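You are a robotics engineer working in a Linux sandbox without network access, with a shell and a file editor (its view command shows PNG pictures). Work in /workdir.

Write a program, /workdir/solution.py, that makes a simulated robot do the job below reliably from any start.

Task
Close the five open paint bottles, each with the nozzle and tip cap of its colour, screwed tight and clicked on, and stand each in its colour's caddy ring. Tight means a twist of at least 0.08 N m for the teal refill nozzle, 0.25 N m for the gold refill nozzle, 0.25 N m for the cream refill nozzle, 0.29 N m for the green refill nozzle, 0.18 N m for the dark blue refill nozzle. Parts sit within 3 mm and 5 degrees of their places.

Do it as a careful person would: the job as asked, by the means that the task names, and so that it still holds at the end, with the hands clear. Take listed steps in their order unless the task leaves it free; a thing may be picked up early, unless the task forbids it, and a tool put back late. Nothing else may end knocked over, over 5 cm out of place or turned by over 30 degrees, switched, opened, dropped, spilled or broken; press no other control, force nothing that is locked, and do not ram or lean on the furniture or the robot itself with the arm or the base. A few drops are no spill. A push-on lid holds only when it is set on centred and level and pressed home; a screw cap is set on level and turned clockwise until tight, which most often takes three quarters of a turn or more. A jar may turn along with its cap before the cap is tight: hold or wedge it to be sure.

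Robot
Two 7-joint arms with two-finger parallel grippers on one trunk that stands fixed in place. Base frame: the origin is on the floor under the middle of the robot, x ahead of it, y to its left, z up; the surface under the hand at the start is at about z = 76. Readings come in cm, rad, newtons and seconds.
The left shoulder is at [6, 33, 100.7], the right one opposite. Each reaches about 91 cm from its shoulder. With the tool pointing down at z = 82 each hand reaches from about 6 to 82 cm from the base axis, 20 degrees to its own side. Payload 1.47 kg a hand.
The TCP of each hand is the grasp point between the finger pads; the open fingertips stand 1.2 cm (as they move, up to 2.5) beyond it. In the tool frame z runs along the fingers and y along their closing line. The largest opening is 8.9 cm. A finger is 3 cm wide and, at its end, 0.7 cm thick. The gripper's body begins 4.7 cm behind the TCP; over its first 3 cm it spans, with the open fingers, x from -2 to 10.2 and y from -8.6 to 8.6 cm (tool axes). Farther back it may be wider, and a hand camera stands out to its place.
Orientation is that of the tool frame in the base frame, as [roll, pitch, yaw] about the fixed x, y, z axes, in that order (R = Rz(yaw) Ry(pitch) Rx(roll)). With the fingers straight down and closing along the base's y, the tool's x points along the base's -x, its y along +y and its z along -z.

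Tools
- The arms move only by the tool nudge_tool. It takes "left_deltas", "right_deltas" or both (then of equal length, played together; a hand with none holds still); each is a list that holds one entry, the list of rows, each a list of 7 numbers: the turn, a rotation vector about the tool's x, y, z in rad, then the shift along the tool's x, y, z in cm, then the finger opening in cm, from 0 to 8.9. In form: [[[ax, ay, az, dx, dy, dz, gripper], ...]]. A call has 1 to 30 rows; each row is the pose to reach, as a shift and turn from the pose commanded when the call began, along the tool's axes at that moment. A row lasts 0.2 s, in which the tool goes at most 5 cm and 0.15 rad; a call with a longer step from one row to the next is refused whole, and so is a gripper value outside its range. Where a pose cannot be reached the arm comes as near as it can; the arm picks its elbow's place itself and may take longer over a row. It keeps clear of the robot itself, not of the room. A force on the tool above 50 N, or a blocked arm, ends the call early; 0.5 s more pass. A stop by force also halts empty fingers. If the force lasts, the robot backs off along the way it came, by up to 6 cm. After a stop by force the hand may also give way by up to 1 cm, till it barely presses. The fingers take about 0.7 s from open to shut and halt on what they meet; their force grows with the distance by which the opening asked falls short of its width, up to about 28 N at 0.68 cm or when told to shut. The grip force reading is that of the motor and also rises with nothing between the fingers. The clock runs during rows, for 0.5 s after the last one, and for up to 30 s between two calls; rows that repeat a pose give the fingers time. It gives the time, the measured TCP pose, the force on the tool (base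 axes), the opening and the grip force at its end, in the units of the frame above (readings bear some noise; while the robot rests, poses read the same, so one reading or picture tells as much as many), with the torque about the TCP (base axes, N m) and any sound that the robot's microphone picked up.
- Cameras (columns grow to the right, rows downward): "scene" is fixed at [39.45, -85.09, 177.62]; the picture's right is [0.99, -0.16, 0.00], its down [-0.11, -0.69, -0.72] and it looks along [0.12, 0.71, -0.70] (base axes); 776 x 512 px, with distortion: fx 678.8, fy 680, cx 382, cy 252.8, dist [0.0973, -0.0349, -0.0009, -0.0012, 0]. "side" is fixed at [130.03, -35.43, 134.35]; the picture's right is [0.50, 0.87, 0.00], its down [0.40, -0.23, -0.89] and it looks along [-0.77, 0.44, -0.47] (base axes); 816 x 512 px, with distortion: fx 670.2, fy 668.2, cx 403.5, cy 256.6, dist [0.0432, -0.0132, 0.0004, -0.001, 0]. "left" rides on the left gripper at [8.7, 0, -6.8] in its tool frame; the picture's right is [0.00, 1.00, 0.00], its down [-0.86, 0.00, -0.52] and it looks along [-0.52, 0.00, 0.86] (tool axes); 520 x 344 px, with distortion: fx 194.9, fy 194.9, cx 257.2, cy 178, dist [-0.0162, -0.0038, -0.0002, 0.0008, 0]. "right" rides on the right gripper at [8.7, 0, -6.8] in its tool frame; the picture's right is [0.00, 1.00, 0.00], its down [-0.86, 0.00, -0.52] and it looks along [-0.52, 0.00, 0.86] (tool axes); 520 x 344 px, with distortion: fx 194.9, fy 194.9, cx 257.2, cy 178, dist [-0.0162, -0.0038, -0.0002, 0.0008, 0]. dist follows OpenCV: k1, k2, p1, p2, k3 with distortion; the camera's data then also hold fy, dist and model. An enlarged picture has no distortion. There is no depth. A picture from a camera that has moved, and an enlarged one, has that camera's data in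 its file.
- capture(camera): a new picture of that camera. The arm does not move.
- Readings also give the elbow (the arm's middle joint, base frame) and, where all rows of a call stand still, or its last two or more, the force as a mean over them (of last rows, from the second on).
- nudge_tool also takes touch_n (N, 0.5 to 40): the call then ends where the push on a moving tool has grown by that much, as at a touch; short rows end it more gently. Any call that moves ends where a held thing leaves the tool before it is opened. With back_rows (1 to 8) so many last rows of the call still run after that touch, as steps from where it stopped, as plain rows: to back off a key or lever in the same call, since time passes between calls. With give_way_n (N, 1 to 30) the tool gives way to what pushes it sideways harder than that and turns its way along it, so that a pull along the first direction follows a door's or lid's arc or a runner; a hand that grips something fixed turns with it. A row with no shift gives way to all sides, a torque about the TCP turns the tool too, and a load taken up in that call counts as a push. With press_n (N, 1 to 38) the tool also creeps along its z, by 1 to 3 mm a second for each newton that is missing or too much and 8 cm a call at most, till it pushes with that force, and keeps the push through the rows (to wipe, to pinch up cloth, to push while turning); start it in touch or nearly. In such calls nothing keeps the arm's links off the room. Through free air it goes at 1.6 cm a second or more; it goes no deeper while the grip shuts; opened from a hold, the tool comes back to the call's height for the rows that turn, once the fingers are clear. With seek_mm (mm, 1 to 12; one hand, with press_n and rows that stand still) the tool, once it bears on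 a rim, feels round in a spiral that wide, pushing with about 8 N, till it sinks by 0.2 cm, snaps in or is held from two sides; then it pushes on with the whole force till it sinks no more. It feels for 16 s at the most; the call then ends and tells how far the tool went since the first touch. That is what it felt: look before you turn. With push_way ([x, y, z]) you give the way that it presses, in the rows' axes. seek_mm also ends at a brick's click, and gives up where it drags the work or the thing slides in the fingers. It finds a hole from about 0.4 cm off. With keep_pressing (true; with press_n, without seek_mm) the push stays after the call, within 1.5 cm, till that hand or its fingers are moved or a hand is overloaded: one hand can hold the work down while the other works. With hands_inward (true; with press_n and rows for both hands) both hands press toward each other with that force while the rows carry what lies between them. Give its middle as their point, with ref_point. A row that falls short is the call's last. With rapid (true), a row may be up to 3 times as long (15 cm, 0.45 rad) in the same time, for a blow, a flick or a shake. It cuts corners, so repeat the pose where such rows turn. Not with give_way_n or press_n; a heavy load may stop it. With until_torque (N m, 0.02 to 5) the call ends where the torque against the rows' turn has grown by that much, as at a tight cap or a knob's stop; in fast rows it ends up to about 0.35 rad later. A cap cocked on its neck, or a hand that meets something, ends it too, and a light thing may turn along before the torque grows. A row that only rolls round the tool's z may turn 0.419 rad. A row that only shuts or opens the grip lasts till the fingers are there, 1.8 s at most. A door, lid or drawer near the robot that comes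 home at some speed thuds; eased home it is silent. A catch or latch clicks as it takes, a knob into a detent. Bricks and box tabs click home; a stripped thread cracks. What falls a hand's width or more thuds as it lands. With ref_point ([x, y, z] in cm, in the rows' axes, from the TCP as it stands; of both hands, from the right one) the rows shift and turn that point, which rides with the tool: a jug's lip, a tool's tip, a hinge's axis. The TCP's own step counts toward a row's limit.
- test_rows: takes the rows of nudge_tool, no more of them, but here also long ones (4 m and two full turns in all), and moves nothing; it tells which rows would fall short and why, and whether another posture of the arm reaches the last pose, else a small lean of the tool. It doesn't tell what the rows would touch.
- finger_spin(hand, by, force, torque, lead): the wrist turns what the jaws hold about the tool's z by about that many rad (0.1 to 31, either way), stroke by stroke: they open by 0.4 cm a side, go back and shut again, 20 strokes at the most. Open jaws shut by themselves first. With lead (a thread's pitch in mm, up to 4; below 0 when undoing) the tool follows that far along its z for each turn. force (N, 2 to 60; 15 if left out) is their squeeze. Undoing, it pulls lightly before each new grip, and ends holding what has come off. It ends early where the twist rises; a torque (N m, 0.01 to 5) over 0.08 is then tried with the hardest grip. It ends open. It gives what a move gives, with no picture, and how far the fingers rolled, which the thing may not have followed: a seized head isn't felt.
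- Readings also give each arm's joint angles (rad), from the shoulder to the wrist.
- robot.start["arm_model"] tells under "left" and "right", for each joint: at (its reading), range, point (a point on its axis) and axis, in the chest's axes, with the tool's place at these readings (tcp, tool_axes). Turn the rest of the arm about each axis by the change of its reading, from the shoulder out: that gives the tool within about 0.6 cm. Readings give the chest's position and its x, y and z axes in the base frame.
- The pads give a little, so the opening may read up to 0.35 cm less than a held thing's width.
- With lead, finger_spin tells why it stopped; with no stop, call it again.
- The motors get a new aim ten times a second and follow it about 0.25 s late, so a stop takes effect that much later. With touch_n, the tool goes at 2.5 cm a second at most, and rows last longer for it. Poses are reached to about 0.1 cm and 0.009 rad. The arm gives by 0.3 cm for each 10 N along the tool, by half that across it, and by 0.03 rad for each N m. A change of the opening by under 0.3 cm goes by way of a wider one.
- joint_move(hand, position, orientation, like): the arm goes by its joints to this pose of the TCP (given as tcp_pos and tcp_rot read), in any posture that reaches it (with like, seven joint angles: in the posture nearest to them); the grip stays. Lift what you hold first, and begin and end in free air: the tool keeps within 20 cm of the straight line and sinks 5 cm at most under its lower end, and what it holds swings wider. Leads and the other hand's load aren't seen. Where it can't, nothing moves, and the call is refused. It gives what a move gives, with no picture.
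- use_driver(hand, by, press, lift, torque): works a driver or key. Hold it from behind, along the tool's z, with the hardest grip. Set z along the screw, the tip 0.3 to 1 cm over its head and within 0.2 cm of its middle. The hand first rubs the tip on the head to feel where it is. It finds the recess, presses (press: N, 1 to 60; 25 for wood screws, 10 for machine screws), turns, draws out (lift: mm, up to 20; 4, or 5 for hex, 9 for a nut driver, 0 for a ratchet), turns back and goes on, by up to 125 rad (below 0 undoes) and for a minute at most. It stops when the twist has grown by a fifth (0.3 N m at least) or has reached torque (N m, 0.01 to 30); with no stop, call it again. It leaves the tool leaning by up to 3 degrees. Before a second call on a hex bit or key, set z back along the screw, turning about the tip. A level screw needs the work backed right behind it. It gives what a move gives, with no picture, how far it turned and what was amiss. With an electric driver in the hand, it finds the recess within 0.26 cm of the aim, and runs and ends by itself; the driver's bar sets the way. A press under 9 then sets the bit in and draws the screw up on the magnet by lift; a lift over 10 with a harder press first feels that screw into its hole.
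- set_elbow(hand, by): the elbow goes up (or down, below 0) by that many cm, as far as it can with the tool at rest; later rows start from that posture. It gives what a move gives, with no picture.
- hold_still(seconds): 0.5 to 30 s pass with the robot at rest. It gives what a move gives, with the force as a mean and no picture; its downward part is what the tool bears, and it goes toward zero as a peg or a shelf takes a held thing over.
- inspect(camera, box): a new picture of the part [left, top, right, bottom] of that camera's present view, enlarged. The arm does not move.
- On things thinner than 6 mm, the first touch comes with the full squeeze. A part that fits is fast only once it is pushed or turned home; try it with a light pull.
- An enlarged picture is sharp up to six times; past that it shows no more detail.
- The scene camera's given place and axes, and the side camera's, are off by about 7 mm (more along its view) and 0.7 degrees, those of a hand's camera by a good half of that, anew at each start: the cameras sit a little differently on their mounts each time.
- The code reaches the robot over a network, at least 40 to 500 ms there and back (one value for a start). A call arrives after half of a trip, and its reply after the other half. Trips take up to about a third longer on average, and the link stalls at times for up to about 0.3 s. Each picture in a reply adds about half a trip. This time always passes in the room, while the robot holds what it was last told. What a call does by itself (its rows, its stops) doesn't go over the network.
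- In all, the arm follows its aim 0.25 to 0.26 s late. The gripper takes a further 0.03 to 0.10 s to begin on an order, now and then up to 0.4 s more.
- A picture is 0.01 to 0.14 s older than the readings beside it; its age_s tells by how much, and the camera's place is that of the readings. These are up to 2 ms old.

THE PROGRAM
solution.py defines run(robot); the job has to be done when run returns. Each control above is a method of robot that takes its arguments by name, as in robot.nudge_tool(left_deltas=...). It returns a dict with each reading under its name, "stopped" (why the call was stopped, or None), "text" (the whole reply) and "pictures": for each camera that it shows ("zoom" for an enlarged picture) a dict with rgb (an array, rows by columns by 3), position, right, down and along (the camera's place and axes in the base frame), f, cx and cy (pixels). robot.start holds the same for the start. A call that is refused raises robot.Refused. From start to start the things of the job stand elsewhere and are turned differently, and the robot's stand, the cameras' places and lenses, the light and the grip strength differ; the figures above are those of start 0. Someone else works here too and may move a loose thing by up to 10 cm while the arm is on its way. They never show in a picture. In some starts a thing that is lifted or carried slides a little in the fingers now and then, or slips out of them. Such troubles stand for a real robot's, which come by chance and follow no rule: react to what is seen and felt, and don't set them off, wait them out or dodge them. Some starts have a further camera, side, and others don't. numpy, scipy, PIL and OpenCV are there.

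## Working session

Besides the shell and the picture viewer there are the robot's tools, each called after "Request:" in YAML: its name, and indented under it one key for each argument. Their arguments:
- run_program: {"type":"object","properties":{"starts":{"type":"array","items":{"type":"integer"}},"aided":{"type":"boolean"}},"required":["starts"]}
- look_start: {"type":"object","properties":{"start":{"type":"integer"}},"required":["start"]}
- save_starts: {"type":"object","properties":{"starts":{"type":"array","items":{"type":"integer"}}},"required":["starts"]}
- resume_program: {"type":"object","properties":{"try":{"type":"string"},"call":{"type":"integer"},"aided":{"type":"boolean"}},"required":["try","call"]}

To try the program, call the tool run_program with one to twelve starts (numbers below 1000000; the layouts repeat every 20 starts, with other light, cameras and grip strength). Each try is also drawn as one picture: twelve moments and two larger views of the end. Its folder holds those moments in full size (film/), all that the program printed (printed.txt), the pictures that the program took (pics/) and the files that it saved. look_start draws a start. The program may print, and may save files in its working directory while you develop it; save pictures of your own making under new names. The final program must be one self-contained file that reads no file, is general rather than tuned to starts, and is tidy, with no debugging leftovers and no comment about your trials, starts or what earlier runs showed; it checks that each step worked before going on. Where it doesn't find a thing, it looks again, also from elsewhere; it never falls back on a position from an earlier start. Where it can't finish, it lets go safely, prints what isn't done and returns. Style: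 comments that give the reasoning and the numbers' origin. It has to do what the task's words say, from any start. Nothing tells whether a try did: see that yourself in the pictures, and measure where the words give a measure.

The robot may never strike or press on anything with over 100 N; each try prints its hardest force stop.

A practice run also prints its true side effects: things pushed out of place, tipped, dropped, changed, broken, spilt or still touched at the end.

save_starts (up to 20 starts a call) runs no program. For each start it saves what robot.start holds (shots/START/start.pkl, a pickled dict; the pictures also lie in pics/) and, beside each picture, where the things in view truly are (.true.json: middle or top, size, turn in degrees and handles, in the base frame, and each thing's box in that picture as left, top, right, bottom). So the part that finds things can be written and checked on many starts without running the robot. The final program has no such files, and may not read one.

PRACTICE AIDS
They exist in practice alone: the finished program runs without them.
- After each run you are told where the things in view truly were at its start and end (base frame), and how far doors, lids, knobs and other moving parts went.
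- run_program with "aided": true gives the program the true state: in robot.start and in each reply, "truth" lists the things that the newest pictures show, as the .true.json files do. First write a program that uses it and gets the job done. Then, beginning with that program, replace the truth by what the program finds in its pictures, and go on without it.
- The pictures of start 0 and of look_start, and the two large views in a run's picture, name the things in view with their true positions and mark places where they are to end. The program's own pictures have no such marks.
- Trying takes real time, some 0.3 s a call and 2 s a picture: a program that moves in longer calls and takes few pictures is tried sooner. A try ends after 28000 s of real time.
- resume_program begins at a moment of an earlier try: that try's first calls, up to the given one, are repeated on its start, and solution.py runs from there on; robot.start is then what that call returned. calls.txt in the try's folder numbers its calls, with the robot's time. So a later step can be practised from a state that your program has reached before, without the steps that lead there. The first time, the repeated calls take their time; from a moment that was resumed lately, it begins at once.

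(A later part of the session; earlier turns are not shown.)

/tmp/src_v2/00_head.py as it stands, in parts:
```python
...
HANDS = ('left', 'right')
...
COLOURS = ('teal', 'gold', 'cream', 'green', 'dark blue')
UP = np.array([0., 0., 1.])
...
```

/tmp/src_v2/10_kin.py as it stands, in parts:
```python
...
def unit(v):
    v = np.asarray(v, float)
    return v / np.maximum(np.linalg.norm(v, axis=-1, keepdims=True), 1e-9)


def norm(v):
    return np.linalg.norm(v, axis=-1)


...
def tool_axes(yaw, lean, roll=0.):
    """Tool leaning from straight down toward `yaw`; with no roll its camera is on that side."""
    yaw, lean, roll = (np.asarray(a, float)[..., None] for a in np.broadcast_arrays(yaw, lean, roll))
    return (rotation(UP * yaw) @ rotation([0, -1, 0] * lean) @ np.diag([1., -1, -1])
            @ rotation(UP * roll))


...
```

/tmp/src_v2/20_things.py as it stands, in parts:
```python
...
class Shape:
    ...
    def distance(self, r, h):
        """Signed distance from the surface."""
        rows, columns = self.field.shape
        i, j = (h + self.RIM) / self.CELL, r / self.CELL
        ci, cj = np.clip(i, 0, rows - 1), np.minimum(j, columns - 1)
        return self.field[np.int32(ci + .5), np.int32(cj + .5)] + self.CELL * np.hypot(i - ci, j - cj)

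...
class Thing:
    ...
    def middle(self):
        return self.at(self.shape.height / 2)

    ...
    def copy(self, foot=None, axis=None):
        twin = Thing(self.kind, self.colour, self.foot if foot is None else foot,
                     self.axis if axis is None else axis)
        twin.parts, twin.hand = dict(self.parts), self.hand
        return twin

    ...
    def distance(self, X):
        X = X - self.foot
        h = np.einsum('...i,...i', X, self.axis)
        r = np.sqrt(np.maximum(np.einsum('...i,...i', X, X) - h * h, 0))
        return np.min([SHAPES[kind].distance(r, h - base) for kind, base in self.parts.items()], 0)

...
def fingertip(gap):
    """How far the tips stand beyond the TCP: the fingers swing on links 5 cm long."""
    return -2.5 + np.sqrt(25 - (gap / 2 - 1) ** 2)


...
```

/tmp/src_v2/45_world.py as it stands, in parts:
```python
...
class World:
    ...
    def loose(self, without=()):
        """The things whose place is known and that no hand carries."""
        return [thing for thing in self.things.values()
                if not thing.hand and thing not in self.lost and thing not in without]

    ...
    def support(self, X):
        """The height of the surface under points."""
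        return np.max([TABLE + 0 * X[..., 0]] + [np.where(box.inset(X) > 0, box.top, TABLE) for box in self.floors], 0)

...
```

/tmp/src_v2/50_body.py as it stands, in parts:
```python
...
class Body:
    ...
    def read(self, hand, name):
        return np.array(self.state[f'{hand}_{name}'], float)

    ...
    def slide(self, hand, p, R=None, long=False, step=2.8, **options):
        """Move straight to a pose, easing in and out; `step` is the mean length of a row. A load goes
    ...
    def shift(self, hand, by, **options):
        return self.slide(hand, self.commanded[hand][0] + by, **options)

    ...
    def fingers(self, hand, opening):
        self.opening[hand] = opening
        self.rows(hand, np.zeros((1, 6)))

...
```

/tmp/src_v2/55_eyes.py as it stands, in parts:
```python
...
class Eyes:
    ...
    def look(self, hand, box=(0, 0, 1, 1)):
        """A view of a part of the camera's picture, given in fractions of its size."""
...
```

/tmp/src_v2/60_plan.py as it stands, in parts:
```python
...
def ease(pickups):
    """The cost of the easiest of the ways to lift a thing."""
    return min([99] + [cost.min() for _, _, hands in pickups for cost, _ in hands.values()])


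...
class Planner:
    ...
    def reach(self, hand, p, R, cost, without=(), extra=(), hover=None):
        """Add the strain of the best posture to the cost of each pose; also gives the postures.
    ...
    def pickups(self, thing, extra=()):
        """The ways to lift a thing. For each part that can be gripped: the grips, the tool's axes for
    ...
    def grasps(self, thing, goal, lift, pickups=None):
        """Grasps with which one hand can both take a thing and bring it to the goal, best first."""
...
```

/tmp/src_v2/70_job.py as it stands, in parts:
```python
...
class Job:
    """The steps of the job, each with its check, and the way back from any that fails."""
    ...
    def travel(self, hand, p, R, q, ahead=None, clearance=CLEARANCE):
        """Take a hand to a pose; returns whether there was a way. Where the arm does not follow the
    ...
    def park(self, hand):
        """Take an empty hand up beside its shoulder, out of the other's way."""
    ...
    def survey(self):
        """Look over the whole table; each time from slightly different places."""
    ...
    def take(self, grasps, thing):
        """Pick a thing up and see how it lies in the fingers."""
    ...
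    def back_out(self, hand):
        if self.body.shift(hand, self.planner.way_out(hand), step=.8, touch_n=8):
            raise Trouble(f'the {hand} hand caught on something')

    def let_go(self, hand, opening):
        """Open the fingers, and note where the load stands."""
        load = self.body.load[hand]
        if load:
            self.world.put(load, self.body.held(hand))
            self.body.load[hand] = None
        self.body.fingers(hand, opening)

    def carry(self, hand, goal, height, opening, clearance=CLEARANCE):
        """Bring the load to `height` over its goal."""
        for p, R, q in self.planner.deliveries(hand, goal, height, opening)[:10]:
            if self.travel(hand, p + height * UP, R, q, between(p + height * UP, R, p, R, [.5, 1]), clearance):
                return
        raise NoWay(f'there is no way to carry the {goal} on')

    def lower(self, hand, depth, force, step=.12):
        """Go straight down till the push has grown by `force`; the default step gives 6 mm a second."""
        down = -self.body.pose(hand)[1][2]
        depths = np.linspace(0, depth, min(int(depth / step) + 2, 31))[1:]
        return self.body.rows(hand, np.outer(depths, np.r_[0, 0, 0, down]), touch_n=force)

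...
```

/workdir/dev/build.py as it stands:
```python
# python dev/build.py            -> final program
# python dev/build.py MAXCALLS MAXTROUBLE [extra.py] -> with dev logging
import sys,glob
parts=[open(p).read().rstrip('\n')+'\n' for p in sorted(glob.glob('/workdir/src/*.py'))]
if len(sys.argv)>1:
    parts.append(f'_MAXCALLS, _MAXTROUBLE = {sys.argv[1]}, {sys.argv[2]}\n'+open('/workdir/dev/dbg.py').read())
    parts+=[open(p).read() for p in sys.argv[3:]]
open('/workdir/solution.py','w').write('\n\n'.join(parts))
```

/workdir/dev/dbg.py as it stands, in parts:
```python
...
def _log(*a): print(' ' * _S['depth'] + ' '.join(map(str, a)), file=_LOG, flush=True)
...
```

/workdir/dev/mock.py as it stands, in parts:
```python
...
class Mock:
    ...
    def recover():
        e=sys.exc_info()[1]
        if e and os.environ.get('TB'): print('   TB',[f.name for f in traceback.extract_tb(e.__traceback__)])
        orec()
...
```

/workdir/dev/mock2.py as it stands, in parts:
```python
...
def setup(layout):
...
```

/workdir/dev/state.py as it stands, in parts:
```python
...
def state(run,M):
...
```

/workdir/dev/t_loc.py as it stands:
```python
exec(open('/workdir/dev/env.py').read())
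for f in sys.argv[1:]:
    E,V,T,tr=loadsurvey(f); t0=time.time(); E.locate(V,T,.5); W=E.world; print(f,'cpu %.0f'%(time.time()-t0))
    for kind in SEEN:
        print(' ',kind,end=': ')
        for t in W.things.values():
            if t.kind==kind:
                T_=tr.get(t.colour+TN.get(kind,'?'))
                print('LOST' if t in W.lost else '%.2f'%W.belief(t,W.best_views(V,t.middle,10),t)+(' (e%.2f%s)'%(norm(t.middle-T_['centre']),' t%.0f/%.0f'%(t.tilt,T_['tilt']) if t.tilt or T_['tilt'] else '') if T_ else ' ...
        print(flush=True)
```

```bash
cd /workdir; export OMP_NUM_THREADS=1 OPENBLAS_NUM_THREADS=1; cat > dev/x_walls.py <<'E'
# experiment: on some layouts first topple caps near steps and push them against these, then do the job
def _setup(job, cap, what, sgn, ang):
    W, body, P = job.world, job.body, job.planner
    box = getattr(W, what); a = box.axes[:, 0]; n = box.axes[:, 1] * np.sign(box.axes[0, 1]) * sgn
    pk = P.pickups(cap); best = None
    for al in (0, 6, -6, 10, -10, 14, -14, 20, -20)[:5 if what == 'strip' else 7 if what == 'base' else 9]:
        S = box.middle + n * box.half[1] + a * al; X = S + 3.5 * n; X[2] = W.support(X)
        if min(o.distance(X + 2 * UP) - 4 * (o.height > 5) for o in W.loose([cap]) if o.kind != 'ring') < 3.5 or any(norm(X - U) < 6 for U in _USED): continue
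        for f in (0, 180):
            d = np.cos(np.radians(ang + f)) * a + np.sin(np.radians(ang + f)) * n
            goal = cap.copy(X - 1.1 * d + 1.0 * UP, unit(d * np.sin(.9) + UP * np.cos(.9)))
            gs = P.grasps(cap, goal, 2.5, pk)
            if gs and (best is None or gs[0].cost < best[0][0].cost): best = gs, goal, S, X
    if not best: return _log('SETUP no grasp', cap)
    gs, goal, S, X = best; _USED.append(X)
    g = job.take(gs, cap); hand = g.hand; job.carry(hand, goal, 2.5, g.opening); job.lower(hand, 2.6, 3, .3); job.let_go(hand, g.opening); W.lost.add(cap); job.back_out(hand)
    job.eyes.look(hand); T = _S['truth'][cap.colour + ' tip cap']; C = np.array(T['centre']); _log('SETUP dropped', cap, T, 'dist', (C - S) @ n)
    if not 0 < (C - S) @ n < 9 or T['tilt'] < 45: return job.park(hand)
    body.fingers(hand, 0); z = W.support(X) + .2 + fingertip(0)
    Rs = np.array([tool_axes(np.arctan2(*(s * a)[1::-1]), 0.) for s in (1, -1)]); p = np.r_[(C + 2.6 * n)[:2], z]
    cost, q = P.reach(hand, np.array([p, p]), Rs, np.zeros(2))
    for k in np.argsort(cost):
        if np.isfinite(cost[k]) and job.travel(hand, p + 5 * UP, Rs[k], q[k]):
            body.slide(hand, p, Rs[k], step=.6, touch_n=4)
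            body.slide(hand, p - n * ((p - S) @ n - .75 - 2 * (1.1 * abs(np.sin(np.radians(ang))) + .61 * abs(np.cos(np.radians(ang))))), Rs[k], step=.12, touch_n=3)
            body.shift(hand, .5 * n); body.shift(hand, 6 * UP); break
    body.fingers(hand, 3); job.eyes.look(hand); T = _S['truth'][cap.colour + ' tip cap']; _log('SETUP pushed', cap, T, 'dist', (np.array(T['centre']) - S) @ n, 'step yaw', np.degrees(np.arctan2(a[1], a[0])))
    job.park(hand)
_work = Job.work; _USED = []
def _xwork(self):
    c = [t for t in self.body.state['truth'] if t['name'] == 'bottle caddy'][0]['centre']
    plan = _PLANS.get(tuple(round(x) for x in c[:2]) + tuple(round(x) for x in [t for t in self.body.state['truth'] if t['name'] == 'green refill bottle'][0]['centre'][:2]))
    _log('SETUP', plan)
    if plan:
        self.survey(); W = self.world
        caps = sorted((W.things['cap', c] for c in COLOURS if W.things['cap', c] not in W.lost), key=lambda t: ease(self.planner.pickups(t)))
        for cap, (what, sgn, ang) in zip(caps, plan):
            try: _setup(self, cap, what, sgn, ang)
            except Trouble as e:
                _log('SETUP trouble', e); self.recover()
        _log('SETUP done')
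    _work(self)
Job.work = _xwork
E
cat > dev/x_plans.py <<'E'
_PLANS = {(69, 16, 45, 28): [('strip', 1, 0), ('base', -1, 30), ('strip', -1, 0)], (62, 6, 56, 41): [('strip', 1, 35), ('base', -1, 0), ('mat', -1, 0)], (73, 5, 57, 42): [('strip', -1, 10), ('mat', -1, 30), ('base', -1, 0)], (70, -3, 63, 25): [('strip', 1, 20), ('base', -1, 10), ('strip', -1, 50)], (67, 17, 46, 38): [('strip', 1, 0), ('base', -1, 45), ('mat', -1, 15)]}
E
cat dev/mock2.py; sed -n 1,80p dev/mock.py | cut -c1-220;  grep -h "^runs\|bottle" /tmp/oa.txt /tmp/ob.txt | paste - - | wc -l
```

```text
# mock runs on worlds as surveyed in runs 015/016; prints statistics of the carries
exec(open('/workdir/dev/mock.py').read().split("if __name__")[0])
import re
def firstworld(layout):
    for d in sorted(glob.glob('/workdir/runs/01[56]_start*'),reverse=True):
        if int(d.split('start')[1])%20==layout:
            for n in sorted(int(re.search(r'world(\d+)',f)[1]) for f in glob.glob(d+'/world*.pkl')):
                W=loadworld(f'{d}/world{n}.pkl')
                return W,d
def setup(layout):
    m=Mock(layout); job=m.job=Job(m); W,d=firstworld(layout); job.world=job.eyes.world=job.planner.world=W
    for t in list(W.lost):
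        T=m.tr[t.colour+TN[t.kind]]; W.put(t,W.resting(t,np.array(T['centre']),None if T['tilt']<45 else 1.)[0])
    m.carries=[]; on=m.nudge_tool
    def rec(h,P,Rs):
        L=job.body.load[h]
        if L:
            for p,R in zip(P,Rs):
                hd=L.copy(p+R@L.foot,R@L.axis); b=hd.balls(); m.carries.append((L.kind,W.mat.inset(hd.middle),(b[:,2]-b[:,3]).min()-W.mat.top,*hd.middle))
    def nudge(left_deltas=None,right_deltas=None,**o):
        h='left' if left_deltas else 'right'; rows=np.array((left_deltas or right_deltas)[0]); p,R=m.arms[h].forward(m.q[h])[:2]
        if not o: rec(h,p+rows[:,3:6]@R.T,R@rotation(rows[:,:3]))
        return on(left_deltas,right_deltas,**o)
    m.nudge_tool=nudge; global M; M=m
    return m,job
if __name__=='__main__':
    import io,contextlib
    for l in map(int,sys.argv[1:]):
        o=io.StringIO()
        with contextlib.redirect_stdout(o): mockrun(l)
        L=o.getvalue().strip().split('\n'); print(L[-1],[x[x.rfind('] ')+1:][-70:] for x in L if x.endswith('.')])
        for k in TN:
            C=np.array([c[1:] for c in M.carries if c[0]==k]); s=np.r_[0,norm(np.diff(C[:,2:],axis=0))]; s[s>5.1]=0
            print(f'   {k}: path {s.sum():.0f} mean h {s@C[:,1]/s.sum():.1f} max h {C[:,1].max():.0f} off mat {s@(C[:,0]<0):.0f} high&edge {s@((C[:,0]<5)&(C[:,1]>5)):.0f} min x {C[:,2].min():.0f} mat x {M.job.world.mat.middle[0]-16.5:.0f}',flush=True)
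# kinematic mock of the robot: checks planning and job logic with true positions
exec(open('/workdir/dev/env.py').read())
import os,traceback,warnings; warnings.simplefilter('ignore')
class Refused(Exception): pass
class Mock:
    Refused=Refused
    def __init__(s,layout):
        s.start,s.tr=load(layout); s.arms={h:Arm(s.start,h) for h in HANDS}
        s.q={h:np.array(s.start[h+'_joint angles']) for h in HANDS}; s.gap=dict.fromkeys(HANDS,8.9); s.t=0; s.n=0; s.turned=0; s.tight=False; s.minroom=9
    def reply(s,stopped=None,text=''):
        r=dict(stopped=stopped,text=text,t=s.t); s.n+=1
        for h in HANDS:
            p,R=s.arms[h].forward(s.q[h])[:2]
            r.update({h+'_tcp_pos':p,h+'_tcp_rot':Rotation.from_matrix(R).as_euler('xyz'),h+'_joint angles':s.q[h],h+'_finger_gap':s.gap[h],h+'_contact_force':[0,0,0],h+'_torque':[0,0,.5*s.tight]})
        return r
    def joint_move(s,hand,position,orientation,like):
        q,ok=s.arms[hand].follow(np.array(like),np.array([position]),Rotation.from_euler('xyz',orientation).as_matrix()[None])
        if not ok: raise Refused('unreachable')
        s.q[hand]=q[0]; s.t+=3; s.swings=getattr(s,'swings',0)+bool(s.job.body.load[hand]); return s.reply()
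    def nudge_tool(s,left_deltas=None,right_deltas=None,touch_n=None,press_n=None,until_torque=None):
        h='left' if left_deltas else 'right'; rows=np.array((left_deltas or right_deltas)[0]); arm=s.arms[h]; job=s.job
        assert len(rows)<=30 and 0<=rows[0,6]<=8.9
        d=np.diff(np.r_[np.zeros((1,7)),rows],axis=0); Rs=np.r_[np.eye(3)[None],rotation(rows[:,:3])]; a=norm(rotvec(inverse(Rs[:-1])@Rs[1:]))
        assert norm(d[:,3:6]).max()<=5 and a.max()<=(.419 if not rows[:,[0,1,3,4,5]].any() else .15),(norm(d[:,3:6]).max(),a.max())
        p,R=arm.forward(s.q[h])[:2]; s.t+=.5+.2*len(rows)
        if rows[0,6]>0: s.gap[h]=rows[0,6]; s.tight=False
        elif not rows[:,:6].any():
            tip=p+R[:,2]*1.5; t=min(job.world.loose(),key=lambda t:t.distance(tip)); s.gap[h]={'bottle':4.25 if (tip-t.foot)@t.axis<10.8 else 2.45,'nozzle':2.45,'cap':1.22}[t.kind]
        for row in rows:
            q,ok=arm.follow(s.q[h],(p+R@row[3:6])[None],(R@rotation(row[:3]))[None])
            if not ok: return s.reply(None,'out of reach')
            s.q[h]=q[0]; L=job.body.load[h]
            if touch_n and L and (R@row[3:6])[2]<0:
                pp,RR=arm.forward(s.q[h])[:2]; hd=L.copy(pp+RR@L.foot,RR@L.axis); seat=job.world.seat(L)
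                z=seat[1].foot[2] if seat and norm((seat[1].foot-hd.foot)[:2])<1 else job.world.resting(L,hd.middle,None if hd.tilt<45 else 0.)[-1].foot[2]
                if hd.foot[2]<z+.05: return s.reply('touch','heard: snap')
            if until_torque and s.turned+row[2]>9: s.turned=0; s.tight=True; return s.reply('torque')
        if until_torque: s.turned+=rows[-1,2]
        return s.reply()
def setup(layout):
    m=Mock(layout); job=m.job=Job(m); W=job.world; tr=m.tr
    src=[s for s in STARTS if s%20==layout]
    d=pickle.load(open(f'/workdir/dev/worlds/{src[0] if src else 126}.pkl','rb'))
    c=tr['bottle caddy']; yaw=np.radians(c['yaw']); off=np.zeros(3); 
    for k,col in enumerate(COL): W.put(W.things['ring',col],Thing('ring',col,np.r_[c['centre'][:2],78]+(k-2)*6*heading(yaw)))
    W.set_base(); rng=np.random.default_rng(layout)
    for kind in TN:
        for col in COL:
            T=tr[col+TN[kind]]; a=np.radians(T['tilt']); y=1.5 if kind=='bottle' and T['tilt']>45 else 0. if T['tilt']<45 else rng.uniform(0,6.28)
            ax=d['axes'][kind,col] if src else np.sin(a)*heading(y)+np.cos(a)*UP
            if not T['tilt']: ax=UP
            W.put(W.things[kind,col],Thing(kind,col,np.array(T['centre'])-ax*SHAPES[kind].height/2,ax))
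    if src:
        W.mat,W.strip,W.board=[upright_box(*b) for b in d['boxes']]; W.set_samples(d['points']); W.set_clutter(d['points'])
        feet = W.strip.middle + np.outer(np.arange(-9, 10, 4.5), W.strip.axes[:, 0]); W.pegs = Balls(np.array([(*foot[:2], W.strip.top + h, .35) for foot in feet for h in (.35, 1.)]))
    return m,job
def mockrun(layout):
    m,job=setup(layout); job.surveys=1; t0=time.time()
    for h in HANDS: job.surveys=0; job.park(h); job.surveys=1
    job.survey=lambda:[job.park(h) for h in HANDS]; job.eyes.zoom=lambda*a:None; job.eyes.measure=lambda*a:None
    oc=job.clasp
    def clasp(gs,thing,*a):
        g=oc(gs,thing,*a); print('  %s:%s c%.1f lean%.0f dip%.0f h%.1f #%d @%s'%(str(thing)[:2]+thing.kind[0].upper()+'v'*hasattr(g,'turner'),g.hand[0],g.cost,np.degrees(np.arctan2(g.held.axis[0],-g.held.axis[2])),np.deg
    job.clasp=clasp; ow=job.watch
    def watch(*a):
        r=ow(*a)
        if not r: print(' NOWATCH',end='')
        return r
    job.watch=watch
    orec=job.recover
    def recover():
        e=sys.exc_info()[1]
        if e and os.environ.get('TB'): print('   TB',[f.name for f in traceback.extract_tb(e.__traceback__)])
        orec()
    job.recover=recover
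    job.work(); print('layout',layout,'done',[job.done(c) for c in COL],'calls',m.n,'sim t %.0f'%m.t,'loaded swings',m.swings,'cpu %.0f'%(time.time()-t0),flush=True)
if __name__=='__main__':
    for l in map(int,sys.argv[1:]): mockrun(l)
21
```

```bash
cd /workdir; export OMP_NUM_THREADS=1 OPENBLAS_NUM_THREADS=1; cat > /tmp/t3.py <<'E'
exec(open('/workdir/dev/mock2.py').read().split("if __name__=='__main__':\n    import io")[0])
_log=print; _S=dict(truth={})
exec(open('/workdir/dev/x_plans.py').read()); exec(open('/workdir/dev/x_walls.py').read())
for l,plan in zip((0,5,9,11,19),_PLANS.values()):
    m,job=setup(l); _USED.clear(); W=job.world
    for h in HANDS: job.surveys=0; job.park(h); job.surveys=1
    job.eyes.zoom=lambda*a:None; job.eyes.measure=lambda*a:None
    caps = sorted((W.things['cap', c] for c in COLOURS), key=lambda t: ease(job.planner.pickups(t)))
    for cap,(what,sgn,ang) in zip(caps,plan):
        job.eyes.look=lambda h:_S['truth'].update({cap.colour+' tip cap':dict(centre=np.r_[cap.middle[:2],77.4],tilt=90)})
        try: print(l,what,sgn,ang); _setup(job,cap,what,sgn,ang)
        except Trouble as e: print('trouble',e); job.recover()
E
timeout 550 python /tmp/t3.py 2>&1 | cut -c1-170
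```

```text
0 strip 1 0
SETUP dropped teal cap {'centre': array([53.52,  1.44, 77.4 ]), 'tilt': 90} dist 3.5000000034045975
SETUP pushed teal cap {'centre': array([53.52,  1.44, 77.4 ]), 'tilt': 90} dist 3.5000000034045975 step yaw 90.25000000000001
0 base -1 30
SETUP dropped gold cap {'centre': array([65.26,  3.9 , 77.4 ]), 'tilt': 90} dist 3.3808335534719847
Traceback (most recent call last):
  File "/tmp/t3.py", line 11, in <module>
    try: print(l,what,sgn,ang); _setup(job,cap,what,sgn,ang)
                                ~~~~~~^^^^^^^^^^^^^^^^^^^^^^
  File "<string>", line 19, in _setup
  File "/workdir/src/50_body.py", line 116, in fingers
    self.rows(hand, np.zeros((1, 6)))
    ~~~~~~~~~^^^^^^^^^^^^^^^^^^^^^^^^
  File "/workdir/src/50_body.py", line 76, in rows
    reply = self.call('nudge_tool', **{hand + '_deltas': deltas}, **options)
  File "/workdir/src/50_body.py", line 31, in call
    reply = getattr(self.robot, name)(**arguments)
  File "<string>", line 23, in nudge
  File "<string>", line 28, in nudge_tool
KeyError: 'ring'
```

```bash
cd /workdir; export OMP_NUM_THREADS=1 OPENBLAS_NUM_THREADS=1; sed -i "s/'nozzle':2.45,'cap':1.22}\[t.kind\]/'nozzle':2.45,'cap':1.22,'ring':0}[t.kind]/" dev/mock.py; timeout 570 python /tmp/t3.py 2>&1 | grep -v dropped | cut -c1-120;  grep -h "^runs\|bottle" /tmp/oa.txt /tmp/ob.txt | paste - - | cut -c6-200 | tail -n +13
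```

```text
0 strip 1 0
SETUP pushed teal cap {'centre': array([53.52,  1.44, 77.4 ]), 'tilt': 90} dist 3.5000000034045975 step yaw 90.250000000
0 base -1 30
SETUP pushed gold cap {'centre': array([65.26,  3.9 , 77.4 ]), 'tilt': 90} dist 3.3808335534719847 step yaw 104.85205149
0 strip -1 0
SETUP pushed cream cap {'centre': array([ 43.  , -18.61,  77.4 ]), 'tilt': 90} dist 3.5000000010368777 step yaw 90.25000
5 strip 1 35
SETUP pushed gold cap {'centre': array([ 48.36, -27.93,  77.4 ]), 'tilt': 90} dist 3.3632935622709113 step yaw 89.75
5 base -1 0
SETUP pushed green cap {'centre': array([54.98, -7.5 , 77.4 ]), 'tilt': 90} dist 3.5000000004779297 step yaw -89.9452122
5 mat -1 0
SETUP pushed teal cap {'centre': array([32.71, -8.09, 77.4 ]), 'tilt': 90} dist 3.5000000009147954 step yaw 89.999999999
9 strip -1 10
SETUP pushed dark blue cap {'centre': array([ 48.66, -28.68,  77.4 ]), 'tilt': 90} dist 3.5413873762985304 step yaw 89.9
9 mat -1 30
SETUP pushed green cap {'centre': array([43.46, 15.08, 77.4 ]), 'tilt': 90} dist 3.619170200747533 step yaw 89.999999999
9 base -1 0
SETUP pushed teal cap {'centre': array([65.85, -8.8 , 77.4 ]), 'tilt': 90} dist 3.5000000189633447 step yaw -90.04054551
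11 strip 1 20
SETUP pushed dark blue cap {'centre': array([ 54.03, -14.31,  77.4 ]), 'tilt': 90} dist 3.418482781388697 step yaw 89.99
11 base -1 10
SETUP pushed teal cap {'centre': array([ 61.86, -15.85,  77.4 ]), 'tilt': 90} dist 3.54138726487245 step yaw 86.16082580
11 strip -1 50
SETUP pushed cream cap {'centre': array([ 43.69, -34.24,  77.4 ]), 'tilt': 90} dist 3.3174206678759646 step yaw 89.99999
19 strip 1 0
SETUP pushed cream cap {'centre': array([ 57.19, -12.49,  77.4 ]), 'tilt': 90} dist 3.4999999966503665 step yaw 89.99999
19 base -1 45
SETUP pushed gold cap {'centre': array([60.22, 31.33, 77.4 ]), 'tilt': 90} dist 3.3314495455675077 step yaw 89.770158487
19 mat -1 15
SETUP pushed green cap {'centre': array([41.19, 17.89, 77.4 ]), 'tilt': 90} dist 3.5616870350123033 step yaw 90.25000000
015_start303/survey82.pkl cpu 53	  bottle: 1.61 (e0.21)  2.00 (e0.38)  2.02 (e0.25)  1.98 (e0.18)  1.74 (e0.25)  
015_start304/survey84.pkl cpu 26	  bottle: 2.64 (e0.16)  2.13 (e0.23)  2.16 (e0.10 t11/11)  2.69 (e0.19)  1.71 (e0.04)  
015_start307/survey83.pkl cpu 66	  bottle: 2.04 (e0.12)  1.50 (e0.13)  1.86 (e0.12)  2.07 (e0.06)  2.47 (e0.03 t89/90)  
016_start400/survey84.pkl cpu 85	  bottle: 1.69 (e0.18)  2.28 (e0.24)  2.30 (e0.19)  1.77 (e0.13)  1.58 (e0.17)  
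016_start401/survey83.pkl cpu 64	  bottle: 1.93 (e0.15)  3.04 (e0.27 t90/90)  2.04 (e0.15)  2.08 (e0.19)  1.75 (e0.19)  
016_start402/survey84.pkl cpu 70	  bottle: 1.97 (e0.17)  2.06 (e0.33)  2.29 (e0.31)  1.93 (e0.13)  2.43 (e0.23 t90/90)  
016_start405/survey82.pkl cpu 54	  bottle: 1.85 (e0.16)  1.53 (e0.26)  1.50 (e0.22)  2.60 (e0.31)  1.72 (e0.13)  
016_start406/survey82.pkl cpu 36	  bottle: 1.65 (e0.13)  1.34 (e0.11)  1.93 (e0.20)  2.82 (e0.04 t90/90)  1.73 (e0.12)  
016_start409/survey84.pkl cpu 72	  bottle: 1.74 (e0.09)  1.59 (e0.18)  2.08 (e0.19)  2.57 (e0.14)  1.87 (e0.11)  
016_start411/survey84.pkl cpu 84	  bottle: 2.00 (e0.15)  1.79 (e0.20)  2.21 (e0.08)  2.20 (e0.14)  1.82 (e0.10)  
016_start413/survey83.pkl cpu 61	  bottle: 1.71 (e0.11)  1.66 (e0.16)  1.91 (e0.18)  2.04 (e0.09)  2.51 (e0.26 t90/90)  
```

```bash
cd /workdir; export OMP_NUM_THREADS=1 OPENBLAS_NUM_THREADS=1; python dev/t_loc.py runs/020_start516/survey82.pkl; python dev/build.py 2600 0 dev/x_plans.py dev/x_walls.py; python -c "import ast;ast.parse(open('solution.py').read())"; pgrep -af t_loc | cut -c1-80; (nohup python dev/t_loc.py $(tail -n +9 /tmp/part_ab) > /tmp/oc.txt 2>&1 &)
```

```text
runs/020_start516/survey82.pkl cpu 31
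  bottle: 1.52 (e0.16)  1.49 (e0.05)  1.72 (e0.05 t16/17)  1.59 (e0.13)  1.98 (e0.13)  
  nozzle: 1.45 (e0.16)  1.52 (e0.12)  1.30 (e0.11)  1.39 (e0.08)  1.75 (e0.08)  
  cap: 1.66 (e0.08)  1.54 (e0.05)  1.37 (e0.13)  1.47 (e0.13)  1.49 (e0.12)  
  ring: 1.88  1.39  1.28  1.69  1.40  
```

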